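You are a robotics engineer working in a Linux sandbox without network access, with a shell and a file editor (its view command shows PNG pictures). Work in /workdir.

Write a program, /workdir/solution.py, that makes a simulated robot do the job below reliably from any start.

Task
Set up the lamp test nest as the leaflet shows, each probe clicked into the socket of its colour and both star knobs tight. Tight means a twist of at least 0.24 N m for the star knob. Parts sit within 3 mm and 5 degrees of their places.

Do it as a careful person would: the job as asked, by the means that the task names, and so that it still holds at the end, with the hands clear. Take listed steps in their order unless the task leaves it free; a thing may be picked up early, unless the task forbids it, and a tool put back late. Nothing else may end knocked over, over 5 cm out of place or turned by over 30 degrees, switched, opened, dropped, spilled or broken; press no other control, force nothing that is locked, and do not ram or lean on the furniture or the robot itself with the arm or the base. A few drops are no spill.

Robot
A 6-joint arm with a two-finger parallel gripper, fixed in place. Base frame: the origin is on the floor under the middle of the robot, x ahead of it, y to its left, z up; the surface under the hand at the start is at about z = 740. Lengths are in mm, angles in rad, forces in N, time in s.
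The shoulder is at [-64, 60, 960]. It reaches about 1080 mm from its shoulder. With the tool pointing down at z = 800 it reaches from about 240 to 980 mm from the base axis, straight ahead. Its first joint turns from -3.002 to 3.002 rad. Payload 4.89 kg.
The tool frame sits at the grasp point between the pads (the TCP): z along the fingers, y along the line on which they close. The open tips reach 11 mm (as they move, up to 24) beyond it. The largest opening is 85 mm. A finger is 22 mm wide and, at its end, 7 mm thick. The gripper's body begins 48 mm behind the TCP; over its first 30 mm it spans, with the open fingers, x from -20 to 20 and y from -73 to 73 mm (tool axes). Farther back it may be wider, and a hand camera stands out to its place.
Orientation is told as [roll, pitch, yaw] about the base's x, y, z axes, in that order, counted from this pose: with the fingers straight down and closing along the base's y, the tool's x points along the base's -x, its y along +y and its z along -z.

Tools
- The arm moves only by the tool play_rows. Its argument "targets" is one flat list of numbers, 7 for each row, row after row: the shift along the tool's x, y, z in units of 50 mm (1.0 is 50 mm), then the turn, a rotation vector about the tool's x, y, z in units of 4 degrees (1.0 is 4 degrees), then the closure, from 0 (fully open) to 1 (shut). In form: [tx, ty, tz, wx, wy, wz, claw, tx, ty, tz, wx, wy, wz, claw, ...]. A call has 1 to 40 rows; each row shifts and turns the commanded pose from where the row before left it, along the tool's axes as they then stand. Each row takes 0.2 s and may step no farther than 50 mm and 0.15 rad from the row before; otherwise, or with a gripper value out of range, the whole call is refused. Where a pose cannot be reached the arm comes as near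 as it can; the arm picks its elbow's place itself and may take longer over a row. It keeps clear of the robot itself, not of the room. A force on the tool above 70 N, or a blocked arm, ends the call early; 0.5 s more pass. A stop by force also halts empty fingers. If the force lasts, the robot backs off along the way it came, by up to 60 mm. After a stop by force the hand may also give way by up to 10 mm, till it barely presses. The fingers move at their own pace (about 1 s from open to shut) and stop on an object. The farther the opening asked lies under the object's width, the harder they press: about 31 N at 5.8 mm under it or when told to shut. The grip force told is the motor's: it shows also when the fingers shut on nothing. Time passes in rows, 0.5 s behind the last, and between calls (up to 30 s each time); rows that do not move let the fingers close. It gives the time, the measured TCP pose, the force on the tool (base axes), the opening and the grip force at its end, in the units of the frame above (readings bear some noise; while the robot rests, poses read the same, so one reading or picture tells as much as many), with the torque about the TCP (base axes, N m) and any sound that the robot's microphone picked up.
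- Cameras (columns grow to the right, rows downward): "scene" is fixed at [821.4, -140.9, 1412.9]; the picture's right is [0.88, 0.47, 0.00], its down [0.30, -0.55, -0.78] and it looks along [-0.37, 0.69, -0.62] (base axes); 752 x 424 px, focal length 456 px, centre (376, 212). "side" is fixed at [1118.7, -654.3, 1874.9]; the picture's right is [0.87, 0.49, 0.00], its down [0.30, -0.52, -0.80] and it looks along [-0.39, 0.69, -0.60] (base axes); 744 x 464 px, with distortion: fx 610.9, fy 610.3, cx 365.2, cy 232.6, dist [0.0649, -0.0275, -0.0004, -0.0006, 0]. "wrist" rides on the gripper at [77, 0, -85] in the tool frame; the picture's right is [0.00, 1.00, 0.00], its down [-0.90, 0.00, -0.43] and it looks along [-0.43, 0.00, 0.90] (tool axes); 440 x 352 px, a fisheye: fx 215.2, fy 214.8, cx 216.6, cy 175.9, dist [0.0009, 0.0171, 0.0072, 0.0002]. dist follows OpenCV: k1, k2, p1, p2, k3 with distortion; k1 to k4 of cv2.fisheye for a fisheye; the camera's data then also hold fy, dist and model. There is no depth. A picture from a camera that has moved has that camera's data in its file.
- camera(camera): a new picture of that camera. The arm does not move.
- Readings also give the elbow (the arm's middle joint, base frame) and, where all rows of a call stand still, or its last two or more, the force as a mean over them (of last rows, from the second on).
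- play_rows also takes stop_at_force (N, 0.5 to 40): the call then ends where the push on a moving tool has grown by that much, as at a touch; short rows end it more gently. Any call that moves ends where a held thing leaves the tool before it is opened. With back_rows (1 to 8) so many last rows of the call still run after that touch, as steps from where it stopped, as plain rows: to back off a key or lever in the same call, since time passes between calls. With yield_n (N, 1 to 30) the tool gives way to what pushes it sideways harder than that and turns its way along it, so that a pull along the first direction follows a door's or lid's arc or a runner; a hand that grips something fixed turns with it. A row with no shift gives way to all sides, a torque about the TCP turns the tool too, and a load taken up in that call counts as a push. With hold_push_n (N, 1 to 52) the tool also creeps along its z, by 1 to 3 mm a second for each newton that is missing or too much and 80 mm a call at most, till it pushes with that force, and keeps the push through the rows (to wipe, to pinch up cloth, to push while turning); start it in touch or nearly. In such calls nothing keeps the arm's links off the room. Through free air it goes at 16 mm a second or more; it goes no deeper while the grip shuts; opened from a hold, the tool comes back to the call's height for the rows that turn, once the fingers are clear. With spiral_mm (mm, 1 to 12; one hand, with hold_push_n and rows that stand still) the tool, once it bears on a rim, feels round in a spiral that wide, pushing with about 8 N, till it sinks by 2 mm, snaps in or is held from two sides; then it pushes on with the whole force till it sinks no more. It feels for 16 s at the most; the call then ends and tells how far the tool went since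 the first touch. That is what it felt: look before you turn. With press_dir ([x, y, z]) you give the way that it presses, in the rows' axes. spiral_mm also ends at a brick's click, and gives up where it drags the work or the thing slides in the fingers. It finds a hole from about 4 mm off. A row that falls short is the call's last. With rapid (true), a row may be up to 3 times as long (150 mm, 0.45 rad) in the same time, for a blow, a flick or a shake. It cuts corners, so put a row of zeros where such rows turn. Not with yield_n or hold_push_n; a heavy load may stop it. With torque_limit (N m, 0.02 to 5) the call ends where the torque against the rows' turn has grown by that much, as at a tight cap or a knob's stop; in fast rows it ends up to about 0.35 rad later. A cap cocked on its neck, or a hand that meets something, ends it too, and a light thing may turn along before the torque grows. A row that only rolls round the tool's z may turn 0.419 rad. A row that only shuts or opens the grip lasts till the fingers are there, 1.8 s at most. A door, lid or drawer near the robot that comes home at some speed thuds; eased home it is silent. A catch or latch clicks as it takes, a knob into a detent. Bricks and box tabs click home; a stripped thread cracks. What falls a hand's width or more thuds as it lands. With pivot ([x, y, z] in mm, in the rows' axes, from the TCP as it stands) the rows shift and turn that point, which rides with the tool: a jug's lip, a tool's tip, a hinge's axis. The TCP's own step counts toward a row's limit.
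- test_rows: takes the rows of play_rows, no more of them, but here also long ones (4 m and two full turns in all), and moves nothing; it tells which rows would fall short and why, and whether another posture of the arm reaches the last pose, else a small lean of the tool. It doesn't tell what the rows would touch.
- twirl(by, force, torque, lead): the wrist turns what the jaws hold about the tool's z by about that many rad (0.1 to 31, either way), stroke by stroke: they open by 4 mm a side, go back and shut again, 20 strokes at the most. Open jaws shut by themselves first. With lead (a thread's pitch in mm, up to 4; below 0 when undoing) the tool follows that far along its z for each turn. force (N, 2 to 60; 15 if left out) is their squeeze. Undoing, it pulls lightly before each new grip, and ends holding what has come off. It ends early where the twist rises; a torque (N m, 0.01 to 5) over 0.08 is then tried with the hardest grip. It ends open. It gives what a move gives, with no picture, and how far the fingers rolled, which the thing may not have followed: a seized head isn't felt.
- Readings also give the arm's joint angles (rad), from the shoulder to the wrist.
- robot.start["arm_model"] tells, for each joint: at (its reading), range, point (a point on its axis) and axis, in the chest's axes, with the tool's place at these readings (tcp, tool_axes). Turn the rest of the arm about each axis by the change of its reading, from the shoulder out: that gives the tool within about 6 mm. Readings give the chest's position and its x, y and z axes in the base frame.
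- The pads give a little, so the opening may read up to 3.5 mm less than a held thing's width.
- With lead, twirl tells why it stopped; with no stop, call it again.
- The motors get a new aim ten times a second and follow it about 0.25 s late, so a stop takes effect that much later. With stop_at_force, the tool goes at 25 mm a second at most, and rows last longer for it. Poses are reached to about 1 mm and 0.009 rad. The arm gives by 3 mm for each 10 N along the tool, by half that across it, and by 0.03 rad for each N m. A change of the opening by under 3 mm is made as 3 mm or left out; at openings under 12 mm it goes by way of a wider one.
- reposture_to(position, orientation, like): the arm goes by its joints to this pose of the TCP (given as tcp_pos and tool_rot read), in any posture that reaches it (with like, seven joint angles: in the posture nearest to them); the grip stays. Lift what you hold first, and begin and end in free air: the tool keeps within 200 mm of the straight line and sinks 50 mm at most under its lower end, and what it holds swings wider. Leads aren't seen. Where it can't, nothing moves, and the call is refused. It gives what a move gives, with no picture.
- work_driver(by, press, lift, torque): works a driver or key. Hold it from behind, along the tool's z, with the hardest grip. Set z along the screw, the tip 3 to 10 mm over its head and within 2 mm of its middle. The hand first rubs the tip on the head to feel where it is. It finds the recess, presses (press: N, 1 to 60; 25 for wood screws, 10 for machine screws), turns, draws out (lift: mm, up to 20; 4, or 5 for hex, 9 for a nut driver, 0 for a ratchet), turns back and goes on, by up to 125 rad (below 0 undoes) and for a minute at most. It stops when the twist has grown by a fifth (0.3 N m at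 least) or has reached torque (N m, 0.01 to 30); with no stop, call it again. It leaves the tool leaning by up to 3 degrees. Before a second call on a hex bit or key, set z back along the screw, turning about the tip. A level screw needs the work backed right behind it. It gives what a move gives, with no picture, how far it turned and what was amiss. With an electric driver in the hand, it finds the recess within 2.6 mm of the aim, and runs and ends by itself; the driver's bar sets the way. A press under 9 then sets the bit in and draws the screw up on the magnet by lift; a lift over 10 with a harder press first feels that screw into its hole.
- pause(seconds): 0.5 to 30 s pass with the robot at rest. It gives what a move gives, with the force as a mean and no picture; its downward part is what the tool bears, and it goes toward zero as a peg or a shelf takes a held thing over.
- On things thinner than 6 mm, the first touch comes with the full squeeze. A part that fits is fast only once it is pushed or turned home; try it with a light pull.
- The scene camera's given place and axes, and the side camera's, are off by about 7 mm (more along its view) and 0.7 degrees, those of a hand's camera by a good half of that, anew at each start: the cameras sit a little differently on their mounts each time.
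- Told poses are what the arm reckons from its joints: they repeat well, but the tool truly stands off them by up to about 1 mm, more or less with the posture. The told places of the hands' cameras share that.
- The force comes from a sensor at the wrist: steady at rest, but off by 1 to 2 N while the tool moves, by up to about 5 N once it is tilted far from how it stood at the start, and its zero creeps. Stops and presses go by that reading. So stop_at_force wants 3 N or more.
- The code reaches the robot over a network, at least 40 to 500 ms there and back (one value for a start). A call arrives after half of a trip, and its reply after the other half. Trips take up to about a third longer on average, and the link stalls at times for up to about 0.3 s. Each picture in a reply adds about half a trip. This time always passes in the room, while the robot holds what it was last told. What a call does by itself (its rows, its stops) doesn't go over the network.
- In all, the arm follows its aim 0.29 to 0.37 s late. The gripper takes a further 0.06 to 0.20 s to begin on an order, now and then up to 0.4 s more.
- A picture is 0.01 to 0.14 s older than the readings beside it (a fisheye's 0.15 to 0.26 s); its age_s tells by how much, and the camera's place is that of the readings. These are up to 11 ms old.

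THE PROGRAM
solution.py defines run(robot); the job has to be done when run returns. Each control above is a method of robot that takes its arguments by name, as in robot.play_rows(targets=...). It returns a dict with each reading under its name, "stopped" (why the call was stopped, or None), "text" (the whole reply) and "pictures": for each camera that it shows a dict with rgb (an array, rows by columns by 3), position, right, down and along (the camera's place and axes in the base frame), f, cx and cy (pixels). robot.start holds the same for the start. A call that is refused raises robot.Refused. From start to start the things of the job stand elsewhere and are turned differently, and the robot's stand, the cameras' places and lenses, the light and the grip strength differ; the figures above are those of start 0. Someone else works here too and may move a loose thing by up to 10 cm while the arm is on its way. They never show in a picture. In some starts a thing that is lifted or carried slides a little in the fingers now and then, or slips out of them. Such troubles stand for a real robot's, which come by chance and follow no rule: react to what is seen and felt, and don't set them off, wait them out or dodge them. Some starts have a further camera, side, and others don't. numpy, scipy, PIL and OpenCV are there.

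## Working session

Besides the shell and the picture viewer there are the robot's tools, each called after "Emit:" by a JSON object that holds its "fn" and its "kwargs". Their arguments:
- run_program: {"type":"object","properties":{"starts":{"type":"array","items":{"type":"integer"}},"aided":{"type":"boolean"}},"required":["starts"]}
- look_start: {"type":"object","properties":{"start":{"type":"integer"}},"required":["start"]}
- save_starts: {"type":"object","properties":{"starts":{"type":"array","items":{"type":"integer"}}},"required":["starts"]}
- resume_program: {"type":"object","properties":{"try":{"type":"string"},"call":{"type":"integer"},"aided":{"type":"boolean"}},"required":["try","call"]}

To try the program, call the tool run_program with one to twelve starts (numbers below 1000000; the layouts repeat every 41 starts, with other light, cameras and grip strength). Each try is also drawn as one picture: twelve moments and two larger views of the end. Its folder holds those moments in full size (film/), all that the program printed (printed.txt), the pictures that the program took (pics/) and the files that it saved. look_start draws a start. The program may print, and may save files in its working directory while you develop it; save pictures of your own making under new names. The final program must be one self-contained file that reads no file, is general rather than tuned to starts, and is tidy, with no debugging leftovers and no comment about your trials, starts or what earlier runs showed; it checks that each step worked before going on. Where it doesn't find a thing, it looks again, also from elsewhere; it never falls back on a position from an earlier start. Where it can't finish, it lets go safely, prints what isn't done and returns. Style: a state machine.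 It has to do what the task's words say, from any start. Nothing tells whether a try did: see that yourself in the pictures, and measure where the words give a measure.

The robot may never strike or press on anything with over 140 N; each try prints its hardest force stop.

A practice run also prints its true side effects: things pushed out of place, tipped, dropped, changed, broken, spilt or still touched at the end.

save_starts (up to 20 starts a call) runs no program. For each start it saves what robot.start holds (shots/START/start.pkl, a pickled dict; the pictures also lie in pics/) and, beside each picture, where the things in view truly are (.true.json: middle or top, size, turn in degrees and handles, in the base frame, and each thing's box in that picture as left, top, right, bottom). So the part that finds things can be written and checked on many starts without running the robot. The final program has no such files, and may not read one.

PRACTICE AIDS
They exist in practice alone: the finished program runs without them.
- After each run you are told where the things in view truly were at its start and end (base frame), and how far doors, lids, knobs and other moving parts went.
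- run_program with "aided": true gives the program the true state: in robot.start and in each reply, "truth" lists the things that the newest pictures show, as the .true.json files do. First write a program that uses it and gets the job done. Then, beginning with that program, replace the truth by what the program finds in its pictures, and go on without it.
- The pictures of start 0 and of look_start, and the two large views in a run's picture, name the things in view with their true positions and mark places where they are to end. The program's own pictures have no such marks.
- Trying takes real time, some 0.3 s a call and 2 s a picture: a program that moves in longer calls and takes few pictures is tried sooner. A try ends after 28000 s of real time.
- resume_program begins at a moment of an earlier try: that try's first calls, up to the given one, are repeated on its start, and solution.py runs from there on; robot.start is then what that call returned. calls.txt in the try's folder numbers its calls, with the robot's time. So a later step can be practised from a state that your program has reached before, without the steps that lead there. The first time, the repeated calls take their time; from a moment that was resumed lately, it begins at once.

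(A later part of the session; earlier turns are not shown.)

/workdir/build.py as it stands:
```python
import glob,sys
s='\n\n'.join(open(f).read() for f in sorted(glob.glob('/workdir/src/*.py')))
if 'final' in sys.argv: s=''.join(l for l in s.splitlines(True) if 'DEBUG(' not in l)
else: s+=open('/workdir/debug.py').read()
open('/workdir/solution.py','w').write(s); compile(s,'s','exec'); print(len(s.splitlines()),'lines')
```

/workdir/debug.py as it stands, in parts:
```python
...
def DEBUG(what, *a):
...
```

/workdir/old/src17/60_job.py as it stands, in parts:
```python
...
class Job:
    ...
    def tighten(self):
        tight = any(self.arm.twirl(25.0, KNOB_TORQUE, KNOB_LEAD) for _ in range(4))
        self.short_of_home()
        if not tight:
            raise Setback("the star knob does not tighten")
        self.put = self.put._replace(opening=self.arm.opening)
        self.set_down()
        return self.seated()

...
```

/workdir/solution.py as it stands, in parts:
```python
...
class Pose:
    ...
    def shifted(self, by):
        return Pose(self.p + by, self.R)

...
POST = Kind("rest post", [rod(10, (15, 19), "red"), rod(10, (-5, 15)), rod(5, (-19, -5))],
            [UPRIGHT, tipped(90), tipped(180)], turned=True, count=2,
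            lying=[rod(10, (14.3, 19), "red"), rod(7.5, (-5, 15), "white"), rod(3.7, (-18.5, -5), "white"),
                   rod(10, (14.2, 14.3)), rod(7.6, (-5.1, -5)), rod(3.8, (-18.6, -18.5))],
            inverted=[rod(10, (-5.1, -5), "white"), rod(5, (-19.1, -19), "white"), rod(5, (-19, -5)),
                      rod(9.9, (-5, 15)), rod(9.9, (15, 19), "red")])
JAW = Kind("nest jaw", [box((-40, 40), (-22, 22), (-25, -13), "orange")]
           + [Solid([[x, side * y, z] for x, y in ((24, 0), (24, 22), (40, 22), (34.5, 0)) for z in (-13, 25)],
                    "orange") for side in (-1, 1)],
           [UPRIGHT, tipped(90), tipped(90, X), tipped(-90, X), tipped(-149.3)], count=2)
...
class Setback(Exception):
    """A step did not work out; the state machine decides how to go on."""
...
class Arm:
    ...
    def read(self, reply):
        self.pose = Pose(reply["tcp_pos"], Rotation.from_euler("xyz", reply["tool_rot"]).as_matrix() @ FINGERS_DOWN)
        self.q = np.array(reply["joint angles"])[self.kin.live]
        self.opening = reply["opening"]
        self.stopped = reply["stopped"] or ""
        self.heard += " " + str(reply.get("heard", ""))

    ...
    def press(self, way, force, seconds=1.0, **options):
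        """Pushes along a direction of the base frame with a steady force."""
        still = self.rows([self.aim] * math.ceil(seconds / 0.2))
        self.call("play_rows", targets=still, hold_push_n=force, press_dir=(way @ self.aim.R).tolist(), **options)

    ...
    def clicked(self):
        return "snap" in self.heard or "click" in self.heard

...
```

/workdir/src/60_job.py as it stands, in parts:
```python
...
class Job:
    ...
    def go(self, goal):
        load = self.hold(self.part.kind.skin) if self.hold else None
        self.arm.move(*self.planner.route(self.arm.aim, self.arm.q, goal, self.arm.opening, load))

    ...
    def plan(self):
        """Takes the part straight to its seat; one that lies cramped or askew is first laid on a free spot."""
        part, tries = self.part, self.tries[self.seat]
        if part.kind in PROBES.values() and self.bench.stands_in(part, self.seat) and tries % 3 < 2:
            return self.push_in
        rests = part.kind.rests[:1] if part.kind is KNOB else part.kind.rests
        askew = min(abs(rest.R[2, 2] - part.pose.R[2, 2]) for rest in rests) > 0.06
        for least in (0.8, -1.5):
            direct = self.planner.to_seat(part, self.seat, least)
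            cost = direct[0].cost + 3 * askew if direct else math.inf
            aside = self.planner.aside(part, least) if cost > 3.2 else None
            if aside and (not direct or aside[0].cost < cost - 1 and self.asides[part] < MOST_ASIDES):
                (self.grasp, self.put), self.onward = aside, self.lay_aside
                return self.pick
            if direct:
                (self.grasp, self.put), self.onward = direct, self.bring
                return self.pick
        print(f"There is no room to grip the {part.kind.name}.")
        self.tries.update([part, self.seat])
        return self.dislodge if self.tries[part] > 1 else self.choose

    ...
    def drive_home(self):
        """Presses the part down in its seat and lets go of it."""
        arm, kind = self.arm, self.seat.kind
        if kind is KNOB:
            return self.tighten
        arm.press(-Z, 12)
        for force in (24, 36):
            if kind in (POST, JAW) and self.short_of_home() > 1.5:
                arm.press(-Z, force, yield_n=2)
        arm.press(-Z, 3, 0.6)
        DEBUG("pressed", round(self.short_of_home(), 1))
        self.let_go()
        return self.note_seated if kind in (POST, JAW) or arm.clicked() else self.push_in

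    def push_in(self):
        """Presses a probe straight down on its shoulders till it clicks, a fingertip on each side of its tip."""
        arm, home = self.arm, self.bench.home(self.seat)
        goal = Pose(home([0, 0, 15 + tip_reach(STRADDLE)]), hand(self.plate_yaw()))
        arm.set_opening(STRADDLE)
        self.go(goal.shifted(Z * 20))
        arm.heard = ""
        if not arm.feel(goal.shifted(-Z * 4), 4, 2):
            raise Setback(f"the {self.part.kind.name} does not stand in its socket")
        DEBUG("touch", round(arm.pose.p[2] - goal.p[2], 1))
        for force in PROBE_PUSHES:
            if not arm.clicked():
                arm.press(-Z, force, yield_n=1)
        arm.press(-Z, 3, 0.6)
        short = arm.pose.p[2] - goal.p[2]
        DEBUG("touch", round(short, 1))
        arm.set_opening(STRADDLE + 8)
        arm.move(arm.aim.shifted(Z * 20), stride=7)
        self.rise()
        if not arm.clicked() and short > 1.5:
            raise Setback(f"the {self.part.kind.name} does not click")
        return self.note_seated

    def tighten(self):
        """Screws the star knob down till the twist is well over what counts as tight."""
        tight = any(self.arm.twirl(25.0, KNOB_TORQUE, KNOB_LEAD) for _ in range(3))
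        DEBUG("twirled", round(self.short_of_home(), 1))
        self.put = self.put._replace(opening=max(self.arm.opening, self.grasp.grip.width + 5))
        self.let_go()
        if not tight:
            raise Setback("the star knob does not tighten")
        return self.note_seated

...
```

Emit:
{"fn": "resume_program", "kwargs": {"try": "031_start2035", "call": 58, "aided": true}}

```text
start 2035: the program ran to its end; ended at 195 s after 31 calls; force stops 0; side effects: tn probe yellow is still touched; picture: runs/035_start2035/film.png
truly, at the start (base frame, mm): rest post middle [359.0, 799.0, 759.0], turned 2.0 degrees; nest jaw middle [736.0, 396.0, 765.0], turned 39.0 degrees; rest post middle [183.0, 655.0, 759.0], turned 99.0 degrees; nest jaw middle [523.0, 297.0, 765.0], turned -79.0 degrees; blue test probe middle [340.0, 680.0, 747.0], turned -176.0 degrees; yellow test probe middle [602.0, 526.0, 747.0], turned 66.0 degrees; green test probe middle [393.0, 779.0, 747.0], turned 14.0 degrees; star knob middle [659.0, 273.0, 751.0], turned 157.0 degrees; star knob middle [774.0, 97.0, 751.0], turned -92.0 degrees; probe rack middle [371.0, 647.0, 752.0], turned -45.0 degrees
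truly, at the end (base frame, mm): rest post middle [359.0, 799.0, 759.0], turned 2.0 degrees; nest jaw middle [736.0, 396.0, 765.0], turned 39.0 degrees; rest post middle [183.0, 655.0, 759.0], turned 99.0 degrees; nest jaw middle [523.0, 297.0, 765.0], turned -79.0 degrees; blue test probe middle [340.0, 680.0, 747.0], turned -176.0 degrees; yellow test probe middle [550.0, 480.0, 782.0], turned -160.0 degrees; green test probe middle [393.0, 779.0, 747.0], turned 14.0 degrees; star knob middle [659.0, 273.0, 751.0], turned 157.0 degrees; star knob middle [774.0, 97.0, 751.0], turned -92.0 degrees; probe rack middle [371.0, 647.0, 752.0], turned -45.0 degrees; leaflet middle [691.0, 705.0, 873.0], turned -41.0 degrees; post rack middle [256.0, 679.0, 752.0], turned -44.0 degrees
begin [549.7, 479.0, 869.0] [-0.3, -0.4, 0.0] None None None 16.4 [([550.0, 479.0, 780.0], [758.0, 801.0])]
down [549.8, 478.8, 803.3] [-0.3, -0.2, 1.0] None None None 22.4 [([550.0, 479.0, 780.0], [758.0, 801.0])]
grip [549.8, 478.8, 803.3] [-0.1, -0.2, 0.9] [-0.13, -0.16, 0.83] None None 14.0 [([550.0, 479.0, 779.0], [758.0, 801.0])]
pull 0 [549.9, 478.8, 803.3] [-0.2, 0.0, 0.5] [-0.16, -0.25, 0.52] None None 14.0 [([550.0, 479.0, 780.0], [758.0, 801.0])]
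pull 1 [549.9, 478.8, 803.3] [-0.2, -0.1, -2.5] [-0.26, -0.37, -2.48] None None 14.0 [([550.0, 479.0, 780.0], [758.0, 801.0])]
pull 2 [549.9, 478.8, 803.3] [-0.4, -0.5, -5.8] [-0.27, -0.39, -5.52] None None 14.0 [([550.0, 479.0, 780.0], [758.0, 801.0])]
pull 3 [549.9, 478.8, 803.4] [-0.5, -0.8, -8.5] [-0.35, -0.49, -8.5] None None 14.0 [([550.0, 479.0, 780.0], [758.0, 801.0])]
pull 4 [549.9, 478.8, 803.4] [-0.4, -0.7, -8.7] [-0.44, -0.65, -8.61] None None 14.0 [([550.0, 479.0, 780.0], [758.0, 801.0])]
pull 5 [549.8, 478.9, 804.2] [-0.3, -0.4, -8.9] [-0.53, -0.68, -9.03] None None 14.0 [([550.0, 479.0, 781.0], [759.0, 802.0])]
pull 6 [549.7, 479.0, 805.3] [-0.5, -0.5, -11.8] [-0.71, -0.64, -11.93] None None 14.0 [([550.0, 480.0, 782.0], [760.0, 803.0])]
pull 7 [549.7, 479.0, 805.4] [-0.5, -0.5, -11.6] [-0.64, -0.67, -11.77] None None 14.0 [([550.0, 480.0, 782.0], [760.0, 803.0])]
```

```bash
cd /workdir && export OMP_NUM_THREADS=1 OPENBLAS_NUM_THREADS=1 && python3 - <<'E'
p='src/60_job.py'; s=open(p).read()
def sub(a,b):
    global s
    assert s.count(a)==1,(a,s.count(a)); s=s.replace(a,b)
sub('''and tries % 3 < 2:
            return self.push_in
''','''and tries % 3 < 2:
            self.arm.heard = ""
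            return self.push_in
''')
sub("return self.note_seated if kind in (POST, JAW) or arm.clicked() else self.push_in","return self.note_seated if kind in (POST, JAW) else self.push_in")
sub('''"""Presses a probe straight down on its shoulders till it clicks, a fingertip on each side of its tip."""''',
    '''"""Presses a probe down by its shoulders till it clicks, and once more, as the click comes before the stop."""''')
sub('''        self.go(goal.shifted(Z * 20))
        arm.heard = ""
''','''        self.go(goal.shifted(Z * 20))
''')
sub('''            if not arm.clicked():
                arm.press(-Z, force, yield_n=1)
''','''            arm.press(-Z, force, yield_n=1)
            if arm.clicked():
                arm.press(-Z, 3, 0.6)
                DEBUG("at click", round(arm.pose.p[2] - goal.p[2], 1), force)
                arm.press(-Z, force, yield_n=1)
                break
''')
sub("for _ in range(3))\n        self.put","for _ in range(4))\n        self.put")
open(p,'w').write(s)
E
python3 build.py && grep -n -A26 "def push_in" solution.py; grep -h "touch" runs/029_start*/log.txt | grep -v "first touch\|  r " | awk '{printf "%s ", $2}'
```

```text
1931 lines
1773:    def push_in(self):
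1774-        """Presses a probe straight down on its shoulders till it clicks, a fingertip on each side of its tip."""
1775-        arm, home = self.arm, self.bench.home(self.seat)
1776-        goal = Pose(home([0, 0, 15 + tip_reach(STRADDLE)]), hand(self.plate_yaw()))
1777-        arm.set_opening(STRADDLE)
1778-        self.go(goal.shifted(Z * 20))
1779-        arm.heard = ""
1780-        if not arm.feel(goal.shifted(-Z * 4), 4, 2):
1781-            raise Setback(f"the {self.part.kind.name} does not stand in its socket")
1782-        DEBUG("touch", round(arm.pose.p[2] - goal.p[2], 1))
1783-        for force in PROBE_PUSHES:
1784-            if not arm.clicked():
1785-                arm.press(-Z, force, yield_n=1)
1786-        arm.press(-Z, 3, 0.6)
1787-        short = arm.pose.p[2] - goal.p[2]
1788-        DEBUG("touch", round(short, 1))
1789-        arm.set_opening(STRADDLE + 8)
1790-        arm.move(arm.aim.shifted(Z * 20), stride=7)
1791-        self.rise()
1792-        if not arm.clicked() and short > 1.5:
1793-            raise Setback(f"the {self.part.kind.name} does not click")
1794-        return self.note_seated
1795-
1796-    def tighten(self):
1797-        """Screws the star knob down till the twist is well over what counts as tight."""
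1798-        tight = any(self.arm.twirl(25.0, KNOB_TORQUE, KNOB_LEAD) for _ in range(3))
1799-        DEBUG("twirled", round(self.short_of_home(), 1))
3.9 0.7 4.1 -0.2 4.2 -0.3 4.0 -1.3 3.8 -1.0 3.4 -1.0 4.1 -0.5 5.0 -0.3 3.6 -0.4 4.8 0.0 4.0 0.5 5.5 0.1 5.3 -1.3 4.0 -1.1 3.7 -0.9 5.0 -0.3 4.4 -0.3 4.0 -1.1 4.1 -1.0 4.7 -0.8 3.8 -1.0 4.9 -0.7 4.2 -1.3 4.5 -1.0 3.7 -1.0 3.4 -0.6 3.7 -0.5 3.9 -0.9 4.6 -1.1 4.4 -1.2 2.6 -0.8 7.1 -0.1 4.4 -0.0 4.0 0.5 Traceback (most recent call last):
  File "<stdin>", line 27, in <module>
  File "<stdin>", line 4, in sub
AssertionError: ('for _ in range(3))\n        self.put', 0)
```

Emit:
{"fn": "run_program", "kwargs": {"starts": [2035,2024,2030,2032]}}

```text
start 2035: the program ran to its end; ended at 1004 s after 325 calls; force stops 0; side effects: none; picture: runs/036_start2035/film.png
truly, at the start (base frame, mm): rest post middle [359.0, 799.0, 759.0], turned 2.0 degrees; nest jaw middle [736.0, 396.0, 765.0], turned 39.0 degrees; rest post middle [183.0, 655.0, 759.0], turned 99.0 degrees; nest jaw middle [523.0, 297.0, 765.0], turned -79.0 degrees; blue test probe middle [340.0, 680.0, 747.0], turned -176.0 degrees; yellow test probe middle [602.0, 526.0, 747.0], turned 66.0 degrees; green test probe middle [393.0, 779.0, 747.0], turned 14.0 degrees; star knob middle [659.0, 273.0, 751.0], turned 157.0 degrees; star knob middle [774.0, 97.0, 751.0], turned -92.0 degrees; probe rack middle [371.0, 647.0, 752.0], turned -45.0 degrees
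truly, at the end (base frame, mm): rest post middle [476.0, 479.0, 776.0], turned 32.0 degrees; nest jaw middle [616.0, 375.0, 781.0], turned 135.0 degrees; rest post middle [550.0, 406.0, 776.0], turned 129.0 degrees; nest jaw middle [446.0, 545.0, 781.0], turned -45.0 degrees; blue test probe middle [526.0, 503.0, 778.0], turned -151.0 degrees; yellow test probe middle [550.0, 479.0, 779.0], turned -161.0 degrees; green test probe middle [574.0, 455.0, 778.0], turned 116.0 degrees; star knob middle [431.0, 559.0, 779.0], turned -166.0 degrees; star knob middle [629.0, 361.0, 779.0], turned -90.0 degrees; probe rack middle [371.0, 647.0, 752.0], turned -45.0 degrees; leaflet middle [691.0, 705.0, 873.0], turned -41.0 degrees; post rack middle [256.0, 679.0, 752.0], turned -44.0 degrees
Setback in lay_aside: the arm was stopped on its way: stopped in row 26: the held thing left the tool; the commanded pose is now the measured one
Setback in bring: the arm was stopped on its way: stopped in row 5: the held thing left the tool; the commanded pose is now the measured one
The nest is set up.

start 2024: the program ran to its end; ended at 1041 s after 307 calls; force stops 0; side effects: none; picture: runs/036_start2024/film.png
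truly, at the start (base frame, mm): rest post middle [240.0, 851.0, 759.0], turned 98.0 degrees; nest jaw middle [441.0, 333.0, 765.0], turned 4.0 degrees; rest post middle [339.0, 783.0, 759.0], turned -45.0 degrees; nest jaw middle [513.0, 253.0, 765.0], turned -116.0 degrees; blue test probe middle [384.0, 774.0, 747.0], turned -28.0 degrees; yellow test probe middle [212.0, 780.0, 747.0], turned 138.0 degrees; green test probe middle [560.0, 582.0, 747.0], turned 178.0 degrees; star knob middle [714.0, 274.0, 751.0], turned 12.0 degrees; star knob middle [776.0, 236.0, 751.0], turned 72.0 degrees; probe rack middle [336.0, 682.0, 752.0], turned -45.0 degrees; post rack middle [272.0, 746.0, 752.0], turned -45.0 degrees
truly, at the end (base frame, mm): rest post middle [515.0, 441.0, 776.0], turned 128.0 degrees; nest jaw middle [410.0, 580.0, 781.0], turned -45.0 degrees; rest post middle [441.0, 515.0, 776.0], turned 0.0 degrees; nest jaw middle [580.0, 410.0, 781.0], turned 135.0 degrees; blue test probe middle [491.0, 539.0, 778.0], turned -157.0 degrees; yellow test probe middle [515.0, 515.0, 778.0], turned -162.0 degrees; green test probe middle [539.0, 491.0, 778.0], turned -131.0 degrees; star knob middle [396.0, 594.0, 779.0], turned 52.0 degrees; star knob middle [594.0, 396.0, 779.0], turned 97.0 degrees; probe rack middle [336.0, 682.0, 752.0], turned -45.0 degrees; leaflet middle [645.0, 785.0, 873.0], turned -42.0 degrees; post rack middle [272.0, 746.0, 752.0], turned -45.0 degrees
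The nest is set up.

start 2030: the program ran to its end; ended at 1311 s after 459 calls; force stops 1, the hardest at 70 N; side effects: none; picture: runs/036_start2030/film.png
truly, at the start (base frame, mm): rest post middle [130.0, 641.0, 759.0], turned -30.0 degrees; nest jaw middle [701.0, 191.0, 765.0], turned -29.0 degrees; rest post middle [470.0, 614.0, 759.0], turned -78.0 degrees; nest jaw middle [713.0, 389.0, 765.0], turned -175.0 degrees; blue test probe middle [280.0, 822.0, 747.0], turned 151.0 degrees; yellow test probe middle [348.0, 609.0, 747.0], turned -157.0 degrees; green test probe middle [392.0, 421.0, 747.0], turned -65.0 degrees; star knob middle [824.0, 202.0, 751.0], turned 49.0 degrees; star knob middle [476.0, 271.0, 751.0], turned 44.0 degrees
truly, at the end (base frame, mm): rest post middle [480.0, 406.0, 776.0], turned 8.0 degrees; nest jaw middle [545.0, 375.0, 781.0], turned 135.0 degrees; rest post middle [406.0, 479.0, 776.0], turned -34.0 degrees; nest jaw middle [375.0, 544.0, 781.0], turned -45.0 degrees; blue test probe middle [455.0, 504.0, 778.0], turned -148.0 degrees; yellow test probe middle [479.0, 479.0, 778.0], turned -161.0 degrees; green test probe middle [503.0, 455.0, 778.0], turned -71.0 degrees; star knob middle [559.0, 361.0, 779.0], turned 11.0 degrees; star knob middle [361.0, 559.0, 779.0], turned 81.0 degrees; probe rack middle [301.0, 647.0, 752.0], turned -45.0 degrees; leaflet middle [684.0, 667.0, 873.0], turned -42.0 degrees; post rack middle [237.0, 711.0, 752.0], turned -45.0 degrees
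Setback in lay_aside: the arm was stopped on its way: stopped in row 15: the held thing left the tool; the commanded pose is now the measured one
Setback in bring: the arm was stopped on its way: stopped in row 25: the held thing left the tool; the commanded pose is now the measured one
Setback in bring: the arm was stopped on its way: stopped in row 10: the held thing left the tool; the commanded pose is now the measured one
Setback in bring: the arm was stopped on its way: stopped in row 6: the held thing left the tool; the commanded pose is now the measured one
Setback in bring: the arm was stopped on its way: stopped in row 12: the held thing left the tool; the commanded pose is now the measured one
Setback in bring: the arm was stopped on its way: stopped in row 6: the held thing left the tool; the commanded pose is now the measured one
The nest is set up.

start 2032: the program ran to its end; ended at 982 s after 318 calls; force stops 0; side effects: none; picture: runs/036_start2032/film.png
truly, at the start (base frame, mm): rest post middle [319.0, 801.0, 759.0], turned -73.0 degrees; nest jaw middle [750.0, 487.0, 765.0], turned -105.0 degrees; rest post middle [236.0, 631.0, 759.0], turned -127.0 degrees; nest jaw middle [754.0, 234.0, 765.0], turned 116.0 degrees; blue test probe middle [550.0, 706.0, 747.0], turned 46.0 degrees; yellow test probe middle [521.0, 410.0, 747.0], turned 12.0 degrees; green test probe middle [295.0, 832.0, 747.0], turned -138.0 degrees; star knob middle [507.0, 330.0, 751.0], turned 101.0 degrees; star knob middle [934.0, 172.0, 751.0], turned 7.0 degrees; post rack middle [269.0, 689.0, 752.0], turned -46.0 degrees; probe rack middle [406.0, 683.0, 752.0], turned -45.0 degrees
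truly, at the end (base frame, mm): rest post middle [586.0, 441.0, 776.0], turned -44.0 degrees; nest jaw middle [481.0, 580.0, 781.0], turned -45.0 degrees; rest post middle [512.0, 515.0, 776.0], turned -97.0 degrees; nest jaw middle [651.0, 410.0, 781.0], turned 135.0 degrees; blue test probe middle [561.0, 539.0, 778.0], turned -137.0 degrees; yellow test probe middle [585.0, 515.0, 778.0], turned -148.0 degrees; green test probe middle [609.0, 491.0, 778.0], turned -107.0 degrees; star knob middle [466.0, 594.0, 779.0], turned 140.0 degrees; star knob middle [665.0, 396.0, 779.0], turned 30.0 degrees; probe rack middle [406.0, 683.0, 752.0], turned -45.0 degrees; leaflet middle [805.0, 693.0, 873.0], turned -49.0 degrees; post rack middle [269.0, 689.0, 752.0], turned -46.0 degrees
Setback in pick: the nest jaw is no longer where it was
The nest jaw is not where it was.
The nest is set up.
```

```bash
cd /workdir && export OMP_NUM_THREADS=1 OPENBLAS_NUM_THREADS=1 && python3 - <<'E'
p='src/60_job.py'; s=open(p).read()
def sub(a,b):
    global s
    assert s.count(a)==1,(a,s.count(a)); s=s.replace(a,b)
sub('''and tries % 3 < 2:
            return self.push_in
''','''and tries % 3 < 2:
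            self.arm.heard = ""
            return self.push_in
''')
sub("return self.note_seated if kind in (POST, JAW) or arm.clicked() else self.push_in","return self.note_seated if kind in (POST, JAW) else self.push_in")
sub('''"""Presses a probe straight down on its shoulders till it clicks, a fingertip on each side of its tip."""''',
    '''"""Presses a probe down by its shoulders till it clicks, and once more, as the click comes before the stop."""''')
sub('''        self.go(goal.shifted(Z * 20))
        arm.heard = ""
''','''        self.go(goal.shifted(Z * 20))
''')
sub('''            if not arm.clicked():
                arm.press(-Z, force, yield_n=1)
''','''            arm.press(-Z, force, yield_n=1)
            if arm.clicked():
                arm.press(-Z, 3, 0.6)
                DEBUG("at click", round(arm.pose.p[2] - goal.p[2], 1), force)
                arm.press(-Z, force, yield_n=1)
                break
''')
sub("KNOB_LEAD) for _ in range(3))","KNOB_LEAD) for _ in range(4))")
open(p,'w').write(s)
E
python3 build.py && grep -n -A28 "def push_in" solution.py; grep -B6 -A5 "force" runs/036_start2030/log.txt | cut -c1-230 | head -40
```

```text
1935 lines
1774:    def push_in(self):
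1775-        """Presses a probe down by its shoulders till it clicks, and once more, as the click comes before the stop."""
1776-        arm, home = self.arm, self.bench.home(self.seat)
1777-        goal = Pose(home([0, 0, 15 + tip_reach(STRADDLE)]), hand(self.plate_yaw()))
1778-        arm.set_opening(STRADDLE)
1779-        self.go(goal.shifted(Z * 20))
1780-        if not arm.feel(goal.shifted(-Z * 4), 4, 2):
1781-            raise Setback(f"the {self.part.kind.name} does not stand in its socket")
1782-        DEBUG("touch", round(arm.pose.p[2] - goal.p[2], 1))
1783-        for force in PROBE_PUSHES:
1784-            arm.press(-Z, force, yield_n=1)
1785-            if arm.clicked():
1786-                arm.press(-Z, 3, 0.6)
1787-                DEBUG("at click", round(arm.pose.p[2] - goal.p[2], 1), force)
1788-                arm.press(-Z, force, yield_n=1)
1789-                break
1790-        arm.press(-Z, 3, 0.6)
1791-        short = arm.pose.p[2] - goal.p[2]
1792-        DEBUG("touch", round(short, 1))
1793-        arm.set_opening(STRADDLE + 8)
1794-        arm.move(arm.aim.shifted(Z * 20), stride=7)
1795-        self.rise()
1796-        if not arm.clicked() and short > 1.5:
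1797-            raise Setback(f"the {self.part.kind.name} does not click")
1798-        return self.note_seated
1799-
1800-    def tighten(self):
1801-        """Screws the star knob down till the twist is well over what counts as tight."""
1802-        tight = any(self.arm.twirl(25.0, KNOB_TORQUE, KNOB_LEAD) for _ in range(4))
      rated #19 rest post [(0.96, 1.0), (0.94, 1.0)]
      rated #19 yellow probe [(0.76, 0.0), (0.74, 0.0), (0.51, -0.0)]
PLAN yellow probe t=125 cpu=37 wall=122 
PICK yellow probe t=125 cpu=38 wall=122 at [ 96.7 584.7 748. ] tilt 90 | grasp c0.3 lean 0 o28 w14 | put c0.0 lean 0 o28 lay_aside
   fit pick yellow probe #20 d=[ 0.2 -0.3 -0. ] rot=[-0.   0.   0.7] agree 0.70 vis 0.79
LAY_ASIDE yellow probe t=138 cpu=38 wall=128 
     r 145.8 [79.5, 534.0, 766.9] F [-0.4, 0.5, 0.5] M [-0.04, -0.05, 0.01] o 14.1 33.0 stopped in row 4: the force on the tool changed by as much as was aske {}
INSPECT yellow probe t=151 cpu=38 wall=135 
      rated #22 yellow probe [(0.77, -0.0), (0.77, -0.0), (0.55, 0.0), (0.05, 1.0)]
      rated #22 rest post [(0.94, 1.0), (0.93, 1.0)]
      rated #22 yellow probe [(0.77, -0.0), (0.77, -0.0), (0.55, 0.0), (0.05, 1.0)]
PLAN yellow probe t=158 cpu=39 wall=139 
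PICK yellow probe t=158 cpu=39 wall=140 at [ 75.6 530.4 747.5] tilt 90 | grasp c2.1 lean 45 o28 w14 | put c2.4 lean 45 o28 bring
   fit pick yellow probe #23 d=[ 0.8  1.  -0. ] rot=[ 0.  -0.  -0.4] agree 0.85 vis 0.83
BRING yellow probe t=173 cpu=39 wall=146 
   fit hand yellow probe #24 d=[-0.3  0.7 -0.9] rot=[ 0.1 -0.8  0.1] agree 0.76 vis 0.81
     r 182.8 [460.7, 468.3, 807.0] F [2.2, 0.8, 1.8] M [-0.15, 0.45, 0.1] o 13.7 32.7 stopped in row 8: the force on the tool changed by as much as was aske {}
   fit hand yellow probe #25 d=[ 0.  -0.   0.1] rot=[-0.2  0.4  0.1] agree 0.70 vis 0.73
     r 186.9 [460.5, 467.9, 799.1] F [3.6, 1.2, 3.3] M [-0.18, 0.51, 0.15] o 13.7 32.4 stopped in row 5: it sank and bears again, or is held from two sides;  {'the tool went since the first touch': [-0.5, -0.2, -5.0]}
   fit hand yellow probe #26 d=[-0.   0.1 -0.1] rot=[-0.3  0.7  0.1] agree 0.77 vis 0.53
DRIVE_HOME yellow probe t=187 cpu=40 wall=156 
     r 189.2 [460.2, 467.7, 798.8] F [2.3, 0.0, 12.9] M [-0.1, 0.37, 0.14] o 13.7 32.9  {}
   pressed 4.9
PUSH_IN yellow probe t=196 cpu=40 wall=160 
     r 204.0 [479.0, 479.3, 821.9] F [-0.1, 0.9, 1.1] M [-0.08, -0.04, 0.01] o 7.8 0.0 stopped in row 11: the force on the tool changed by as much as was ask {}
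   touch 3.7
     r 205.9 [479.6, 479.6, 821.1] F [-1.1, 0.6, 12.4] M [-0.04, -0.07, -0.01] o 7.8 0.1  {}
     r 207.9 [479.4, 479.3, 817.1] F [-1.3, 0.3, 10.0] M [-0.02, 0.06, -0.01] o 7.8 0.1  {'heard': 'snap'}
   touch -0.9
NOTE_SEATED yellow probe t=214 cpu=40 wall=169 
--
      rated #28 blue probe [(0.79, 0.0), (0.78, 0.0), (0.54, -0.0)]
PLAN blue probe t=221 cpu=41 wall=173 
PICK blue probe t=221 cpu=42 wall=175 at [279.4 822.  747.8] tilt 90 | grasp c2.3 lean 55 o28 w14 | put c0.8 lean 35 o28 bring
   fit pick blue probe #29 d=[ 0.5 -0.4 -0. ] rot=[-0.  -0.   0.2] agree 0.76 vis 0.90
BRING blue probe t=236 cpu=42 wall=180 
   fit hand blue probe #30 d=[-0.3  0.6 -0.1] rot=[-0.2  0.8  0. ] agree 0.71 vis 0.88
     r 246.3 [440.9, 493.7, 811.7] F [2.1, 0.5, 1.1] M [-0.1, 0.37, 0.08] o 14.1 32.7 stopped in row 7: the force on the tool changed by as much as was aske {}
   fit hand blue probe #31 d=[ 0.   0.1 -0.2] rot=[-0.7  0.9  0. ] agree 0.71 vis 0.82
     r 254.8 [439.8, 494.8, 802.0] F [3.0, -0.2, 1.6] M [-0.09, 0.41, 0.11] o 14.1 32.6 stopped in row 5: it sank and bears again, or is held from two sides;  {'the tool went since the first touch': [-0.4, 0.8, -5.1]}
```

```bash
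cd /workdir && export OMP_NUM_THREADS=1 OPENBLAS_NUM_THREADS=1 && python3 - <<'E'
p='src/60_job.py'; s=open(p).read()
a='''        if not arm.clicked() and short > 1.5:
            raise Setback(f"the {self.part.kind.name} does not click")'''
b='''        if short > (2.5 if arm.clicked() else 1.5):
            raise Setback(f"the {self.part.kind.name} has not clicked home")'''
assert s.count(a)==1; open(p,'w').write(s.replace(a,b))
E
python3 build.py && grep -c "has not clicked home" solution.py
```

```text
1935 lines
1
```

Emit:
{"fn": "run_program", "kwargs": {"starts": [2036,2037,2038,2039,2040,2076]}}

```text
start 2036: the program ran to its end; ended at 1088 s after 381 calls; force stops 1, the hardest at 70 N; side effects: none; picture: runs/037_start2036/film.png
truly, at the start (base frame, mm): rest post middle [595.0, 740.0, 750.0], turned 133.0 degrees; nest jaw middle [602.0, 444.0, 765.0], turned 121.0 degrees; rest post middle [505.0, 565.0, 759.0], turned -89.0 degrees; nest jaw middle [749.0, 283.0, 765.0], turned 123.0 degrees; blue test probe middle [304.0, 796.0, 747.0], turned 174.0 degrees; yellow test probe middle [540.0, 826.0, 747.0], turned 58.0 degrees; green test probe middle [455.0, 743.0, 750.0], turned 153.0 degrees; star knob middle [766.0, 575.0, 751.0], turned 150.0 degrees; star knob middle [800.0, 402.0, 751.0], turned -106.0 degrees
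truly, at the end (base frame, mm): rest post middle [656.0, 512.0, 776.0], turned 6.0 degrees; nest jaw middle [552.0, 651.0, 781.0], turned -45.0 degrees; rest post middle [582.0, 586.0, 776.0], turned -44.0 degrees; nest jaw middle [721.0, 481.0, 781.0], turned 134.0 degrees; blue test probe middle [632.0, 610.0, 778.0], turned -134.0 degrees; yellow test probe middle [656.0, 586.0, 778.0], turned -137.0 degrees; green test probe middle [680.0, 561.0, 778.0], turned -129.0 degrees; star knob middle [537.0, 665.0, 779.0], turned -141.0 degrees; star knob middle [735.0, 467.0, 779.0], turned -83.0 degrees; probe rack middle [457.0, 710.0, 752.0], turned -60.0 degrees; leaflet middle [818.0, 815.0, 873.0], turned -48.0 degrees; post rack middle [413.0, 817.0, 752.0], turned -45.0 degrees
Setback in bring: the arm was stopped on its way: stopped in row 6: the held thing left the tool; the commanded pose is now the measured one
The star knob is not where it was.
The nest is set up.

start 2037: the program ran to its end; ended at 1198 s after 431 calls; force stops 0; side effects: none; picture: runs/037_start2037/film.png
truly, at the start (base frame, mm): rest post middle [342.0, 508.0, 759.0], turned -153.0 degrees; nest jaw middle [775.0, 170.0, 765.0], turned 56.0 degrees; rest post middle [420.0, 421.0, 759.0], turned 112.0 degrees; nest jaw middle [754.0, 339.0, 765.0], turned -37.0 degrees; blue test probe middle [601.0, 614.0, 747.0], turned -79.0 degrees; yellow test probe middle [624.0, 516.0, 747.0], turned -86.0 degrees; green test probe middle [390.0, 751.0, 747.0], turned -121.0 degrees; star knob middle [684.0, 309.0, 751.0], turned 157.0 degrees; star knob middle [917.0, 308.0, 751.0], turned -175.0 degrees
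truly, at the end (base frame, mm): rest post middle [550.0, 406.0, 776.0], turned -120.0 degrees; nest jaw middle [616.0, 375.0, 781.0], turned 135.0 degrees; rest post middle [477.0, 479.0, 776.0], turned 141.0 degrees; nest jaw middle [446.0, 544.0, 781.0], turned -46.0 degrees; blue test probe middle [526.0, 503.0, 778.0], turned -157.0 degrees; yellow test probe middle [550.0, 479.0, 778.0], turned -138.0 degrees; green test probe middle [574.0, 455.0, 778.0], turned -128.0 degrees; star knob middle [431.0, 559.0, 779.0], turned -165.0 degrees; star knob middle [629.0, 361.0, 779.0], turned -153.0 degrees; probe rack middle [371.0, 647.0, 752.0], turned -45.0 degrees; leaflet middle [756.0, 663.0, 873.0], turned -40.0 degrees; post rack middle [308.0, 711.0, 752.0], turned -45.0 degrees
Setback in bring: the arm was stopped on its way: stopped in row 12: the held thing left the tool; the commanded pose is now the measured one
Setback in bring: the arm was stopped on its way: stopped in row 9: the held thing left the tool; the commanded pose is now the measured one
Setback in lay_aside: the arm was stopped on its way: stopped in row 26: the held thing left the tool; the commanded pose is now the measured one
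Setback in bring: the arm was stopped on its way: stopped in row 7: the held thing left the tool; the commanded pose is now the measured one
The nest is set up.

start 2038: the program ran to its end; ended at 1095 s after 326 calls; force stops 0; side effects: none; picture: runs/037_start2038/film.png
truly, at the start (base frame, mm): rest post middle [334.0, 797.0, 759.0], turned 12.0 degrees; nest jaw middle [630.0, 110.0, 765.0], turned 20.0 degrees; rest post middle [257.0, 556.0, 759.0], turned -142.0 degrees; nest jaw middle [549.0, 289.0, 765.0], turned -55.0 degrees; blue test probe middle [625.0, 475.0, 747.0], turned 45.0 degrees; yellow test probe middle [521.0, 655.0, 747.0], turned 2.0 degrees; green test probe middle [413.0, 784.0, 747.0], turned -12.0 degrees; star knob middle [892.0, 275.0, 751.0], turned -118.0 degrees; star knob middle [755.0, 170.0, 751.0], turned 28.0 degrees; probe rack middle [371.0, 647.0, 752.0], turned -45.0 degrees
truly, at the end (base frame, mm): rest post middle [550.0, 406.0, 776.0], turned 42.0 degrees; nest jaw middle [616.0, 375.0, 781.0], turned 135.0 degrees; rest post middle [477.0, 479.0, 776.0], turned -112.0 degrees; nest jaw middle [445.0, 544.0, 781.0], turned -45.0 degrees; blue test probe middle [526.0, 503.0, 778.0], turned 134.0 degrees; yellow test probe middle [550.0, 479.0, 778.0], turned -151.0 degrees; green test probe middle [574.0, 455.0, 778.0], turned -156.0 degrees; star knob middle [629.0, 361.0, 779.0], turned 29.0 degrees; star knob middle [431.0, 559.0, 779.0], turned -79.0 degrees; probe rack middle [371.0, 647.0, 752.0], turned -45.0 degrees; leaflet middle [709.0, 666.0, 873.0], turned -44.0 degrees; post rack middle [308.0, 711.0, 752.0], turned -45.0 degrees
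Setback in pick: the fingers closed to 0.0 mm, not on the star knob
The star knob is not where it was.
The nest is set up.

start 2039: the program ran to its end; ended at 1155 s after 342 calls; force stops 0; side effects: none; picture: runs/037_start2039/film.png
truly, at the start (base frame, mm): rest post middle [400.0, 605.0, 759.0], turned -14.0 degrees; nest jaw middle [1002.0, 333.0, 765.0], turned -131.0 degrees; rest post middle [496.0, 635.0, 759.0], turned -153.0 degrees; nest jaw middle [561.0, 355.0, 765.0], turned -77.0 degrees; blue test probe middle [456.0, 564.0, 747.0], turned 149.0 degrees; yellow test probe middle [453.0, 509.0, 747.0], turned 87.0 degrees; green test probe middle [576.0, 822.0, 747.0], turned -163.0 degrees; star knob middle [893.0, 365.0, 751.0], turned 24.0 degrees; star knob middle [781.0, 511.0, 751.0], turned 95.0 degrees
truly, at the end (base frame, mm): rest post middle [656.0, 441.0, 776.0], turned 16.0 degrees; nest jaw middle [721.0, 410.0, 781.0], turned 135.0 degrees; rest post middle [583.0, 515.0, 776.0], turned -123.0 degrees; nest jaw middle [552.0, 580.0, 781.0], turned -45.0 degrees; blue test probe middle [632.0, 539.0, 778.0], turned -164.0 degrees; yellow test probe middle [656.0, 515.0, 778.0], turned -136.0 degrees; green test probe middle [680.0, 491.0, 778.0], turned -107.0 degrees; star knob middle [735.0, 396.0, 779.0], turned 58.0 degrees; star knob middle [537.0, 594.0, 779.0], turned 132.0 degrees; probe rack middle [529.0, 744.0, 752.0], turned -37.0 degrees; leaflet middle [888.0, 667.0, 873.0], turned -43.0 degrees; post rack middle [414.0, 746.0, 752.0], turned -45.0 degrees
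Setback in pick: the fingers closed to 0.0 mm, not on the yellow probe
The yellow probe is not where it was.
The nest is set up.

start 2040: the program ran to its end; ended at 1022 s after 313 calls; force stops 0; side effects: none; picture: runs/037_start2040/film.png
truly, at the start (base frame, mm): rest post middle [309.0, 551.0, 759.0], turned 109.0 degrees; nest jaw middle [778.0, 168.0, 765.0], turned 42.0 degrees; rest post middle [437.0, 429.0, 759.0], turned -80.0 degrees; nest jaw middle [972.0, 384.0, 765.0], turned -161.0 degrees; blue test probe middle [639.0, 528.0, 747.0], turned -83.0 degrees; yellow test probe middle [471.0, 601.0, 747.0], turned 170.0 degrees; green test probe middle [525.0, 344.0, 747.0], turned -150.0 degrees; star knob middle [716.0, 234.0, 751.0], turned -107.0 degrees; star knob middle [580.0, 254.0, 751.0], turned 106.0 degrees; post rack middle [343.0, 675.0, 752.0], turned -45.0 degrees
truly, at the end (base frame, mm): rest post middle [586.0, 370.0, 776.0], turned 139.0 degrees; nest jaw middle [481.0, 509.0, 781.0], turned -43.0 degrees; rest post middle [512.0, 444.0, 776.0], turned -66.0 degrees; nest jaw middle [650.0, 340.0, 781.0], turned 136.0 degrees; blue test probe middle [561.0, 468.0, 778.0], turned -160.0 degrees; yellow test probe middle [585.0, 444.0, 778.0], turned -162.0 degrees; green test probe middle [610.0, 420.0, 778.0], turned -150.0 degrees; star knob middle [665.0, 325.0, 779.0], turned -100.0 degrees; star knob middle [467.0, 523.0, 779.0], turned 144.0 degrees; probe rack middle [407.0, 612.0, 752.0], turned -45.0 degrees; leaflet middle [793.0, 620.0, 873.0], turned -37.0 degrees; post rack middle [343.0, 675.0, 752.0], turned -45.0 degrees
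The nest is set up.

start 2076: the program ran to its end; ended at 1039 s after 310 calls; force stops 0; side effects: none; picture: runs/037_start2076/film.png
truly, at the start (base frame, mm): rest post middle [359.0, 799.0, 759.0], turned 2.0 degrees; nest jaw middle [736.0, 396.0, 765.0], turned 39.0 degrees; rest post middle [183.0, 655.0, 759.0], turned 99.0 degrees; nest jaw middle [523.0, 297.0, 765.0], turned -79.0 degrees; blue test probe middle [340.0, 680.0, 747.0], turned -176.0 degrees; yellow test probe middle [602.0, 527.0, 747.0], turned 66.0 degrees; green test probe middle [393.0, 779.0, 747.0], turned 14.0 degrees; star knob middle [659.0, 273.0, 751.0], turned 157.0 degrees; star knob middle [774.0, 98.0, 751.0], turned -92.0 degrees; probe rack middle [371.0, 647.0, 752.0], turned -45.0 degrees
truly, at the end (base frame, mm): rest post middle [476.0, 480.0, 776.0], turned 31.0 degrees; nest jaw middle [616.0, 375.0, 781.0], turned 135.0 degrees; rest post middle [550.0, 406.0, 776.0], turned 129.0 degrees; nest jaw middle [446.0, 545.0, 781.0], turned -45.0 degrees; blue test probe middle [526.0, 504.0, 778.0], turned 39.0 degrees; yellow test probe middle [550.0, 480.0, 778.0], turned -153.0 degrees; green test probe middle [574.0, 456.0, 778.0], turned -106.0 degrees; star knob middle [431.0, 559.0, 779.0], turned -170.0 degrees; star knob middle [629.0, 361.0, 779.0], turned -77.0 degrees; probe rack middle [371.0, 647.0, 752.0], turned -45.0 degrees; leaflet middle [691.0, 706.0, 873.0], turned -41.0 degrees; post rack middle [255.0, 679.0, 752.0], turned -44.0 degrees
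Setback in pick: the star knob is no longer where it was
The star knob is not where it was.
The nest is set up.
```

```bash
cd /workdir && export OMP_NUM_THREADS=1 OPENBLAS_NUM_THREADS=1 && for d in runs/037_start*; do echo "$d snaps=$(grep -c "'heard': 'snap'" $d/log.txt): $(grep -E '^   (touch|at click)' $d/log.txt | tr -s ' ' | tr '\n' ';')"; done; grep -B4 -A6 "70" runs/037_start2036/log.txt | grep -B4 -A6 "stopped in row [0-9]*: \(a \|the \)\?force" | grep -v "as much as" | cut -c1-220 | grep -B3 -A5 -i "snap.*\|above 70" | head -30; python3 build.py final && grep -c DEBUG solution.py; awk 'length>120' solution.py | wc -l; python3 -c "import solution"; diff old/solution_final1.py solution.py; cp solution.py old/solution_final2.py; md5sum solution.py
```

```text
runs/037_start2036 snaps=3:  touch 4.2; at click -1.7 26; touch -1.5; touch 3.6; at click -1.6 22; touch -1.7; touch 4.0; at click -1.4 30; touch -1.4;
runs/037_start2037 snaps=3:  touch 3.4; at click -1.7 22; touch -1.7; touch 3.6; at click -1.8 26; touch -1.9; touch 2.6; at click -1.3 18; touch -1.8;
runs/037_start2038 snaps=3:  touch 3.9; at click -0.8 22; touch -0.9; touch 4.4; at click -0.7 22; touch -0.5; touch 3.9; at click -0.8 18; touch -0.6;
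runs/037_start2039 snaps=3:  touch 5.8; at click 0.3 30; touch 0.3; touch 4.2; at click 0.4 14; touch 0.4; touch 6.3; at click 0.4 26; touch 0.5;
runs/037_start2040 snaps=3:  touch 4.6; at click -0.1 22; touch -0.3; touch 4.7; at click -0.4 22; touch -0.3; touch 4.0; at click -0.2 18; touch -0.2;
runs/037_start2076 snaps=3:  touch 3.4; at click -1.0 22; touch -1.3; touch 3.8; at click -1.3 41; touch -1.3; touch 3.9; at click -1.1 26; touch -1.1;
     r 347.0 [680.6, 562.1, 821.6] F [-0.6, -1.5, 17.5] M [0.02, -0.05, 0.01] o 7.1 0.1  {}
     r 348.7 [680.2, 561.8, 820.5] F [0.2, -0.7, 21.8] M [0.03, -0.07, 0.01] o 7.1 0.0  {}
     r 350.4 [680.2, 561.8, 820.0] F [-0.4, -1.4, 25.3] M [0.02, -0.02, 0.01] o 7.1 0.2  {}
     r 351.6 [680.1, 562.4, 816.7] F [-0.7, -2.1, 3.0] M [0.17, 0.07, 0.02] o 7.1 0.0 stopped in row 4: the force on the tool passed its limit at 70 N (the  {'heard': 'snap'}
   at click -1.4 30
     r 354.6 [679.9, 562.5, 816.2] F [-1.6, -2.2, 28.0] M [0.08, -0.02, 0.02] o 7.6 1.7  {}
     r 355.8 [679.5, 561.9, 816.7] F [1.4, 1.0, 4.2] M [0.16, 0.01, 0.01] o 7.1 0.1  {}
   touch -1.4
NOTE_SEATED green probe t=360 cpu=46 wall=284 
1858 lines
0
0
1648a1649
>             self.arm.heard = ""
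1760c1761
<         return self.note_seated if kind in (POST, JAW) or arm.clicked() else self.push_in
---
>         return self.note_seated if kind in (POST, JAW) else self.push_in
1763c1764
<         """Presses a probe straight down on its shoulders till it clicks, a fingertip on each side of its tip."""
---
>         """Presses a probe down by its shoulders till it clicks, and once more, as the click comes before the stop."""
1768d1768
<         arm.heard = ""
1772c1772,1774
<             if not arm.clicked():
---
>             arm.press(-Z, force, yield_n=1)
>             if arm.clicked():
>                 arm.press(-Z, 3, 0.6)
1773a1776
>                 break
1779,1780c1782,1783
<         if not arm.clicked() and short > 1.5:
<             raise Setback(f"the {self.part.kind.name} does not click")
---
>         if short > (2.5 if arm.clicked() else 1.5):
>             raise Setback(f"the {self.part.kind.name} has not clicked home")
1785c1788
<         tight = any(self.arm.twirl(25.0, KNOB_TORQUE, KNOB_LEAD) for _ in range(3))
---
>         tight = any(self.arm.twirl(25.0, KNOB_TORQUE, KNOB_LEAD) for _ in range(4))
0b6878aaf0d5679b6cd2446ba5eababc  solution.py
```

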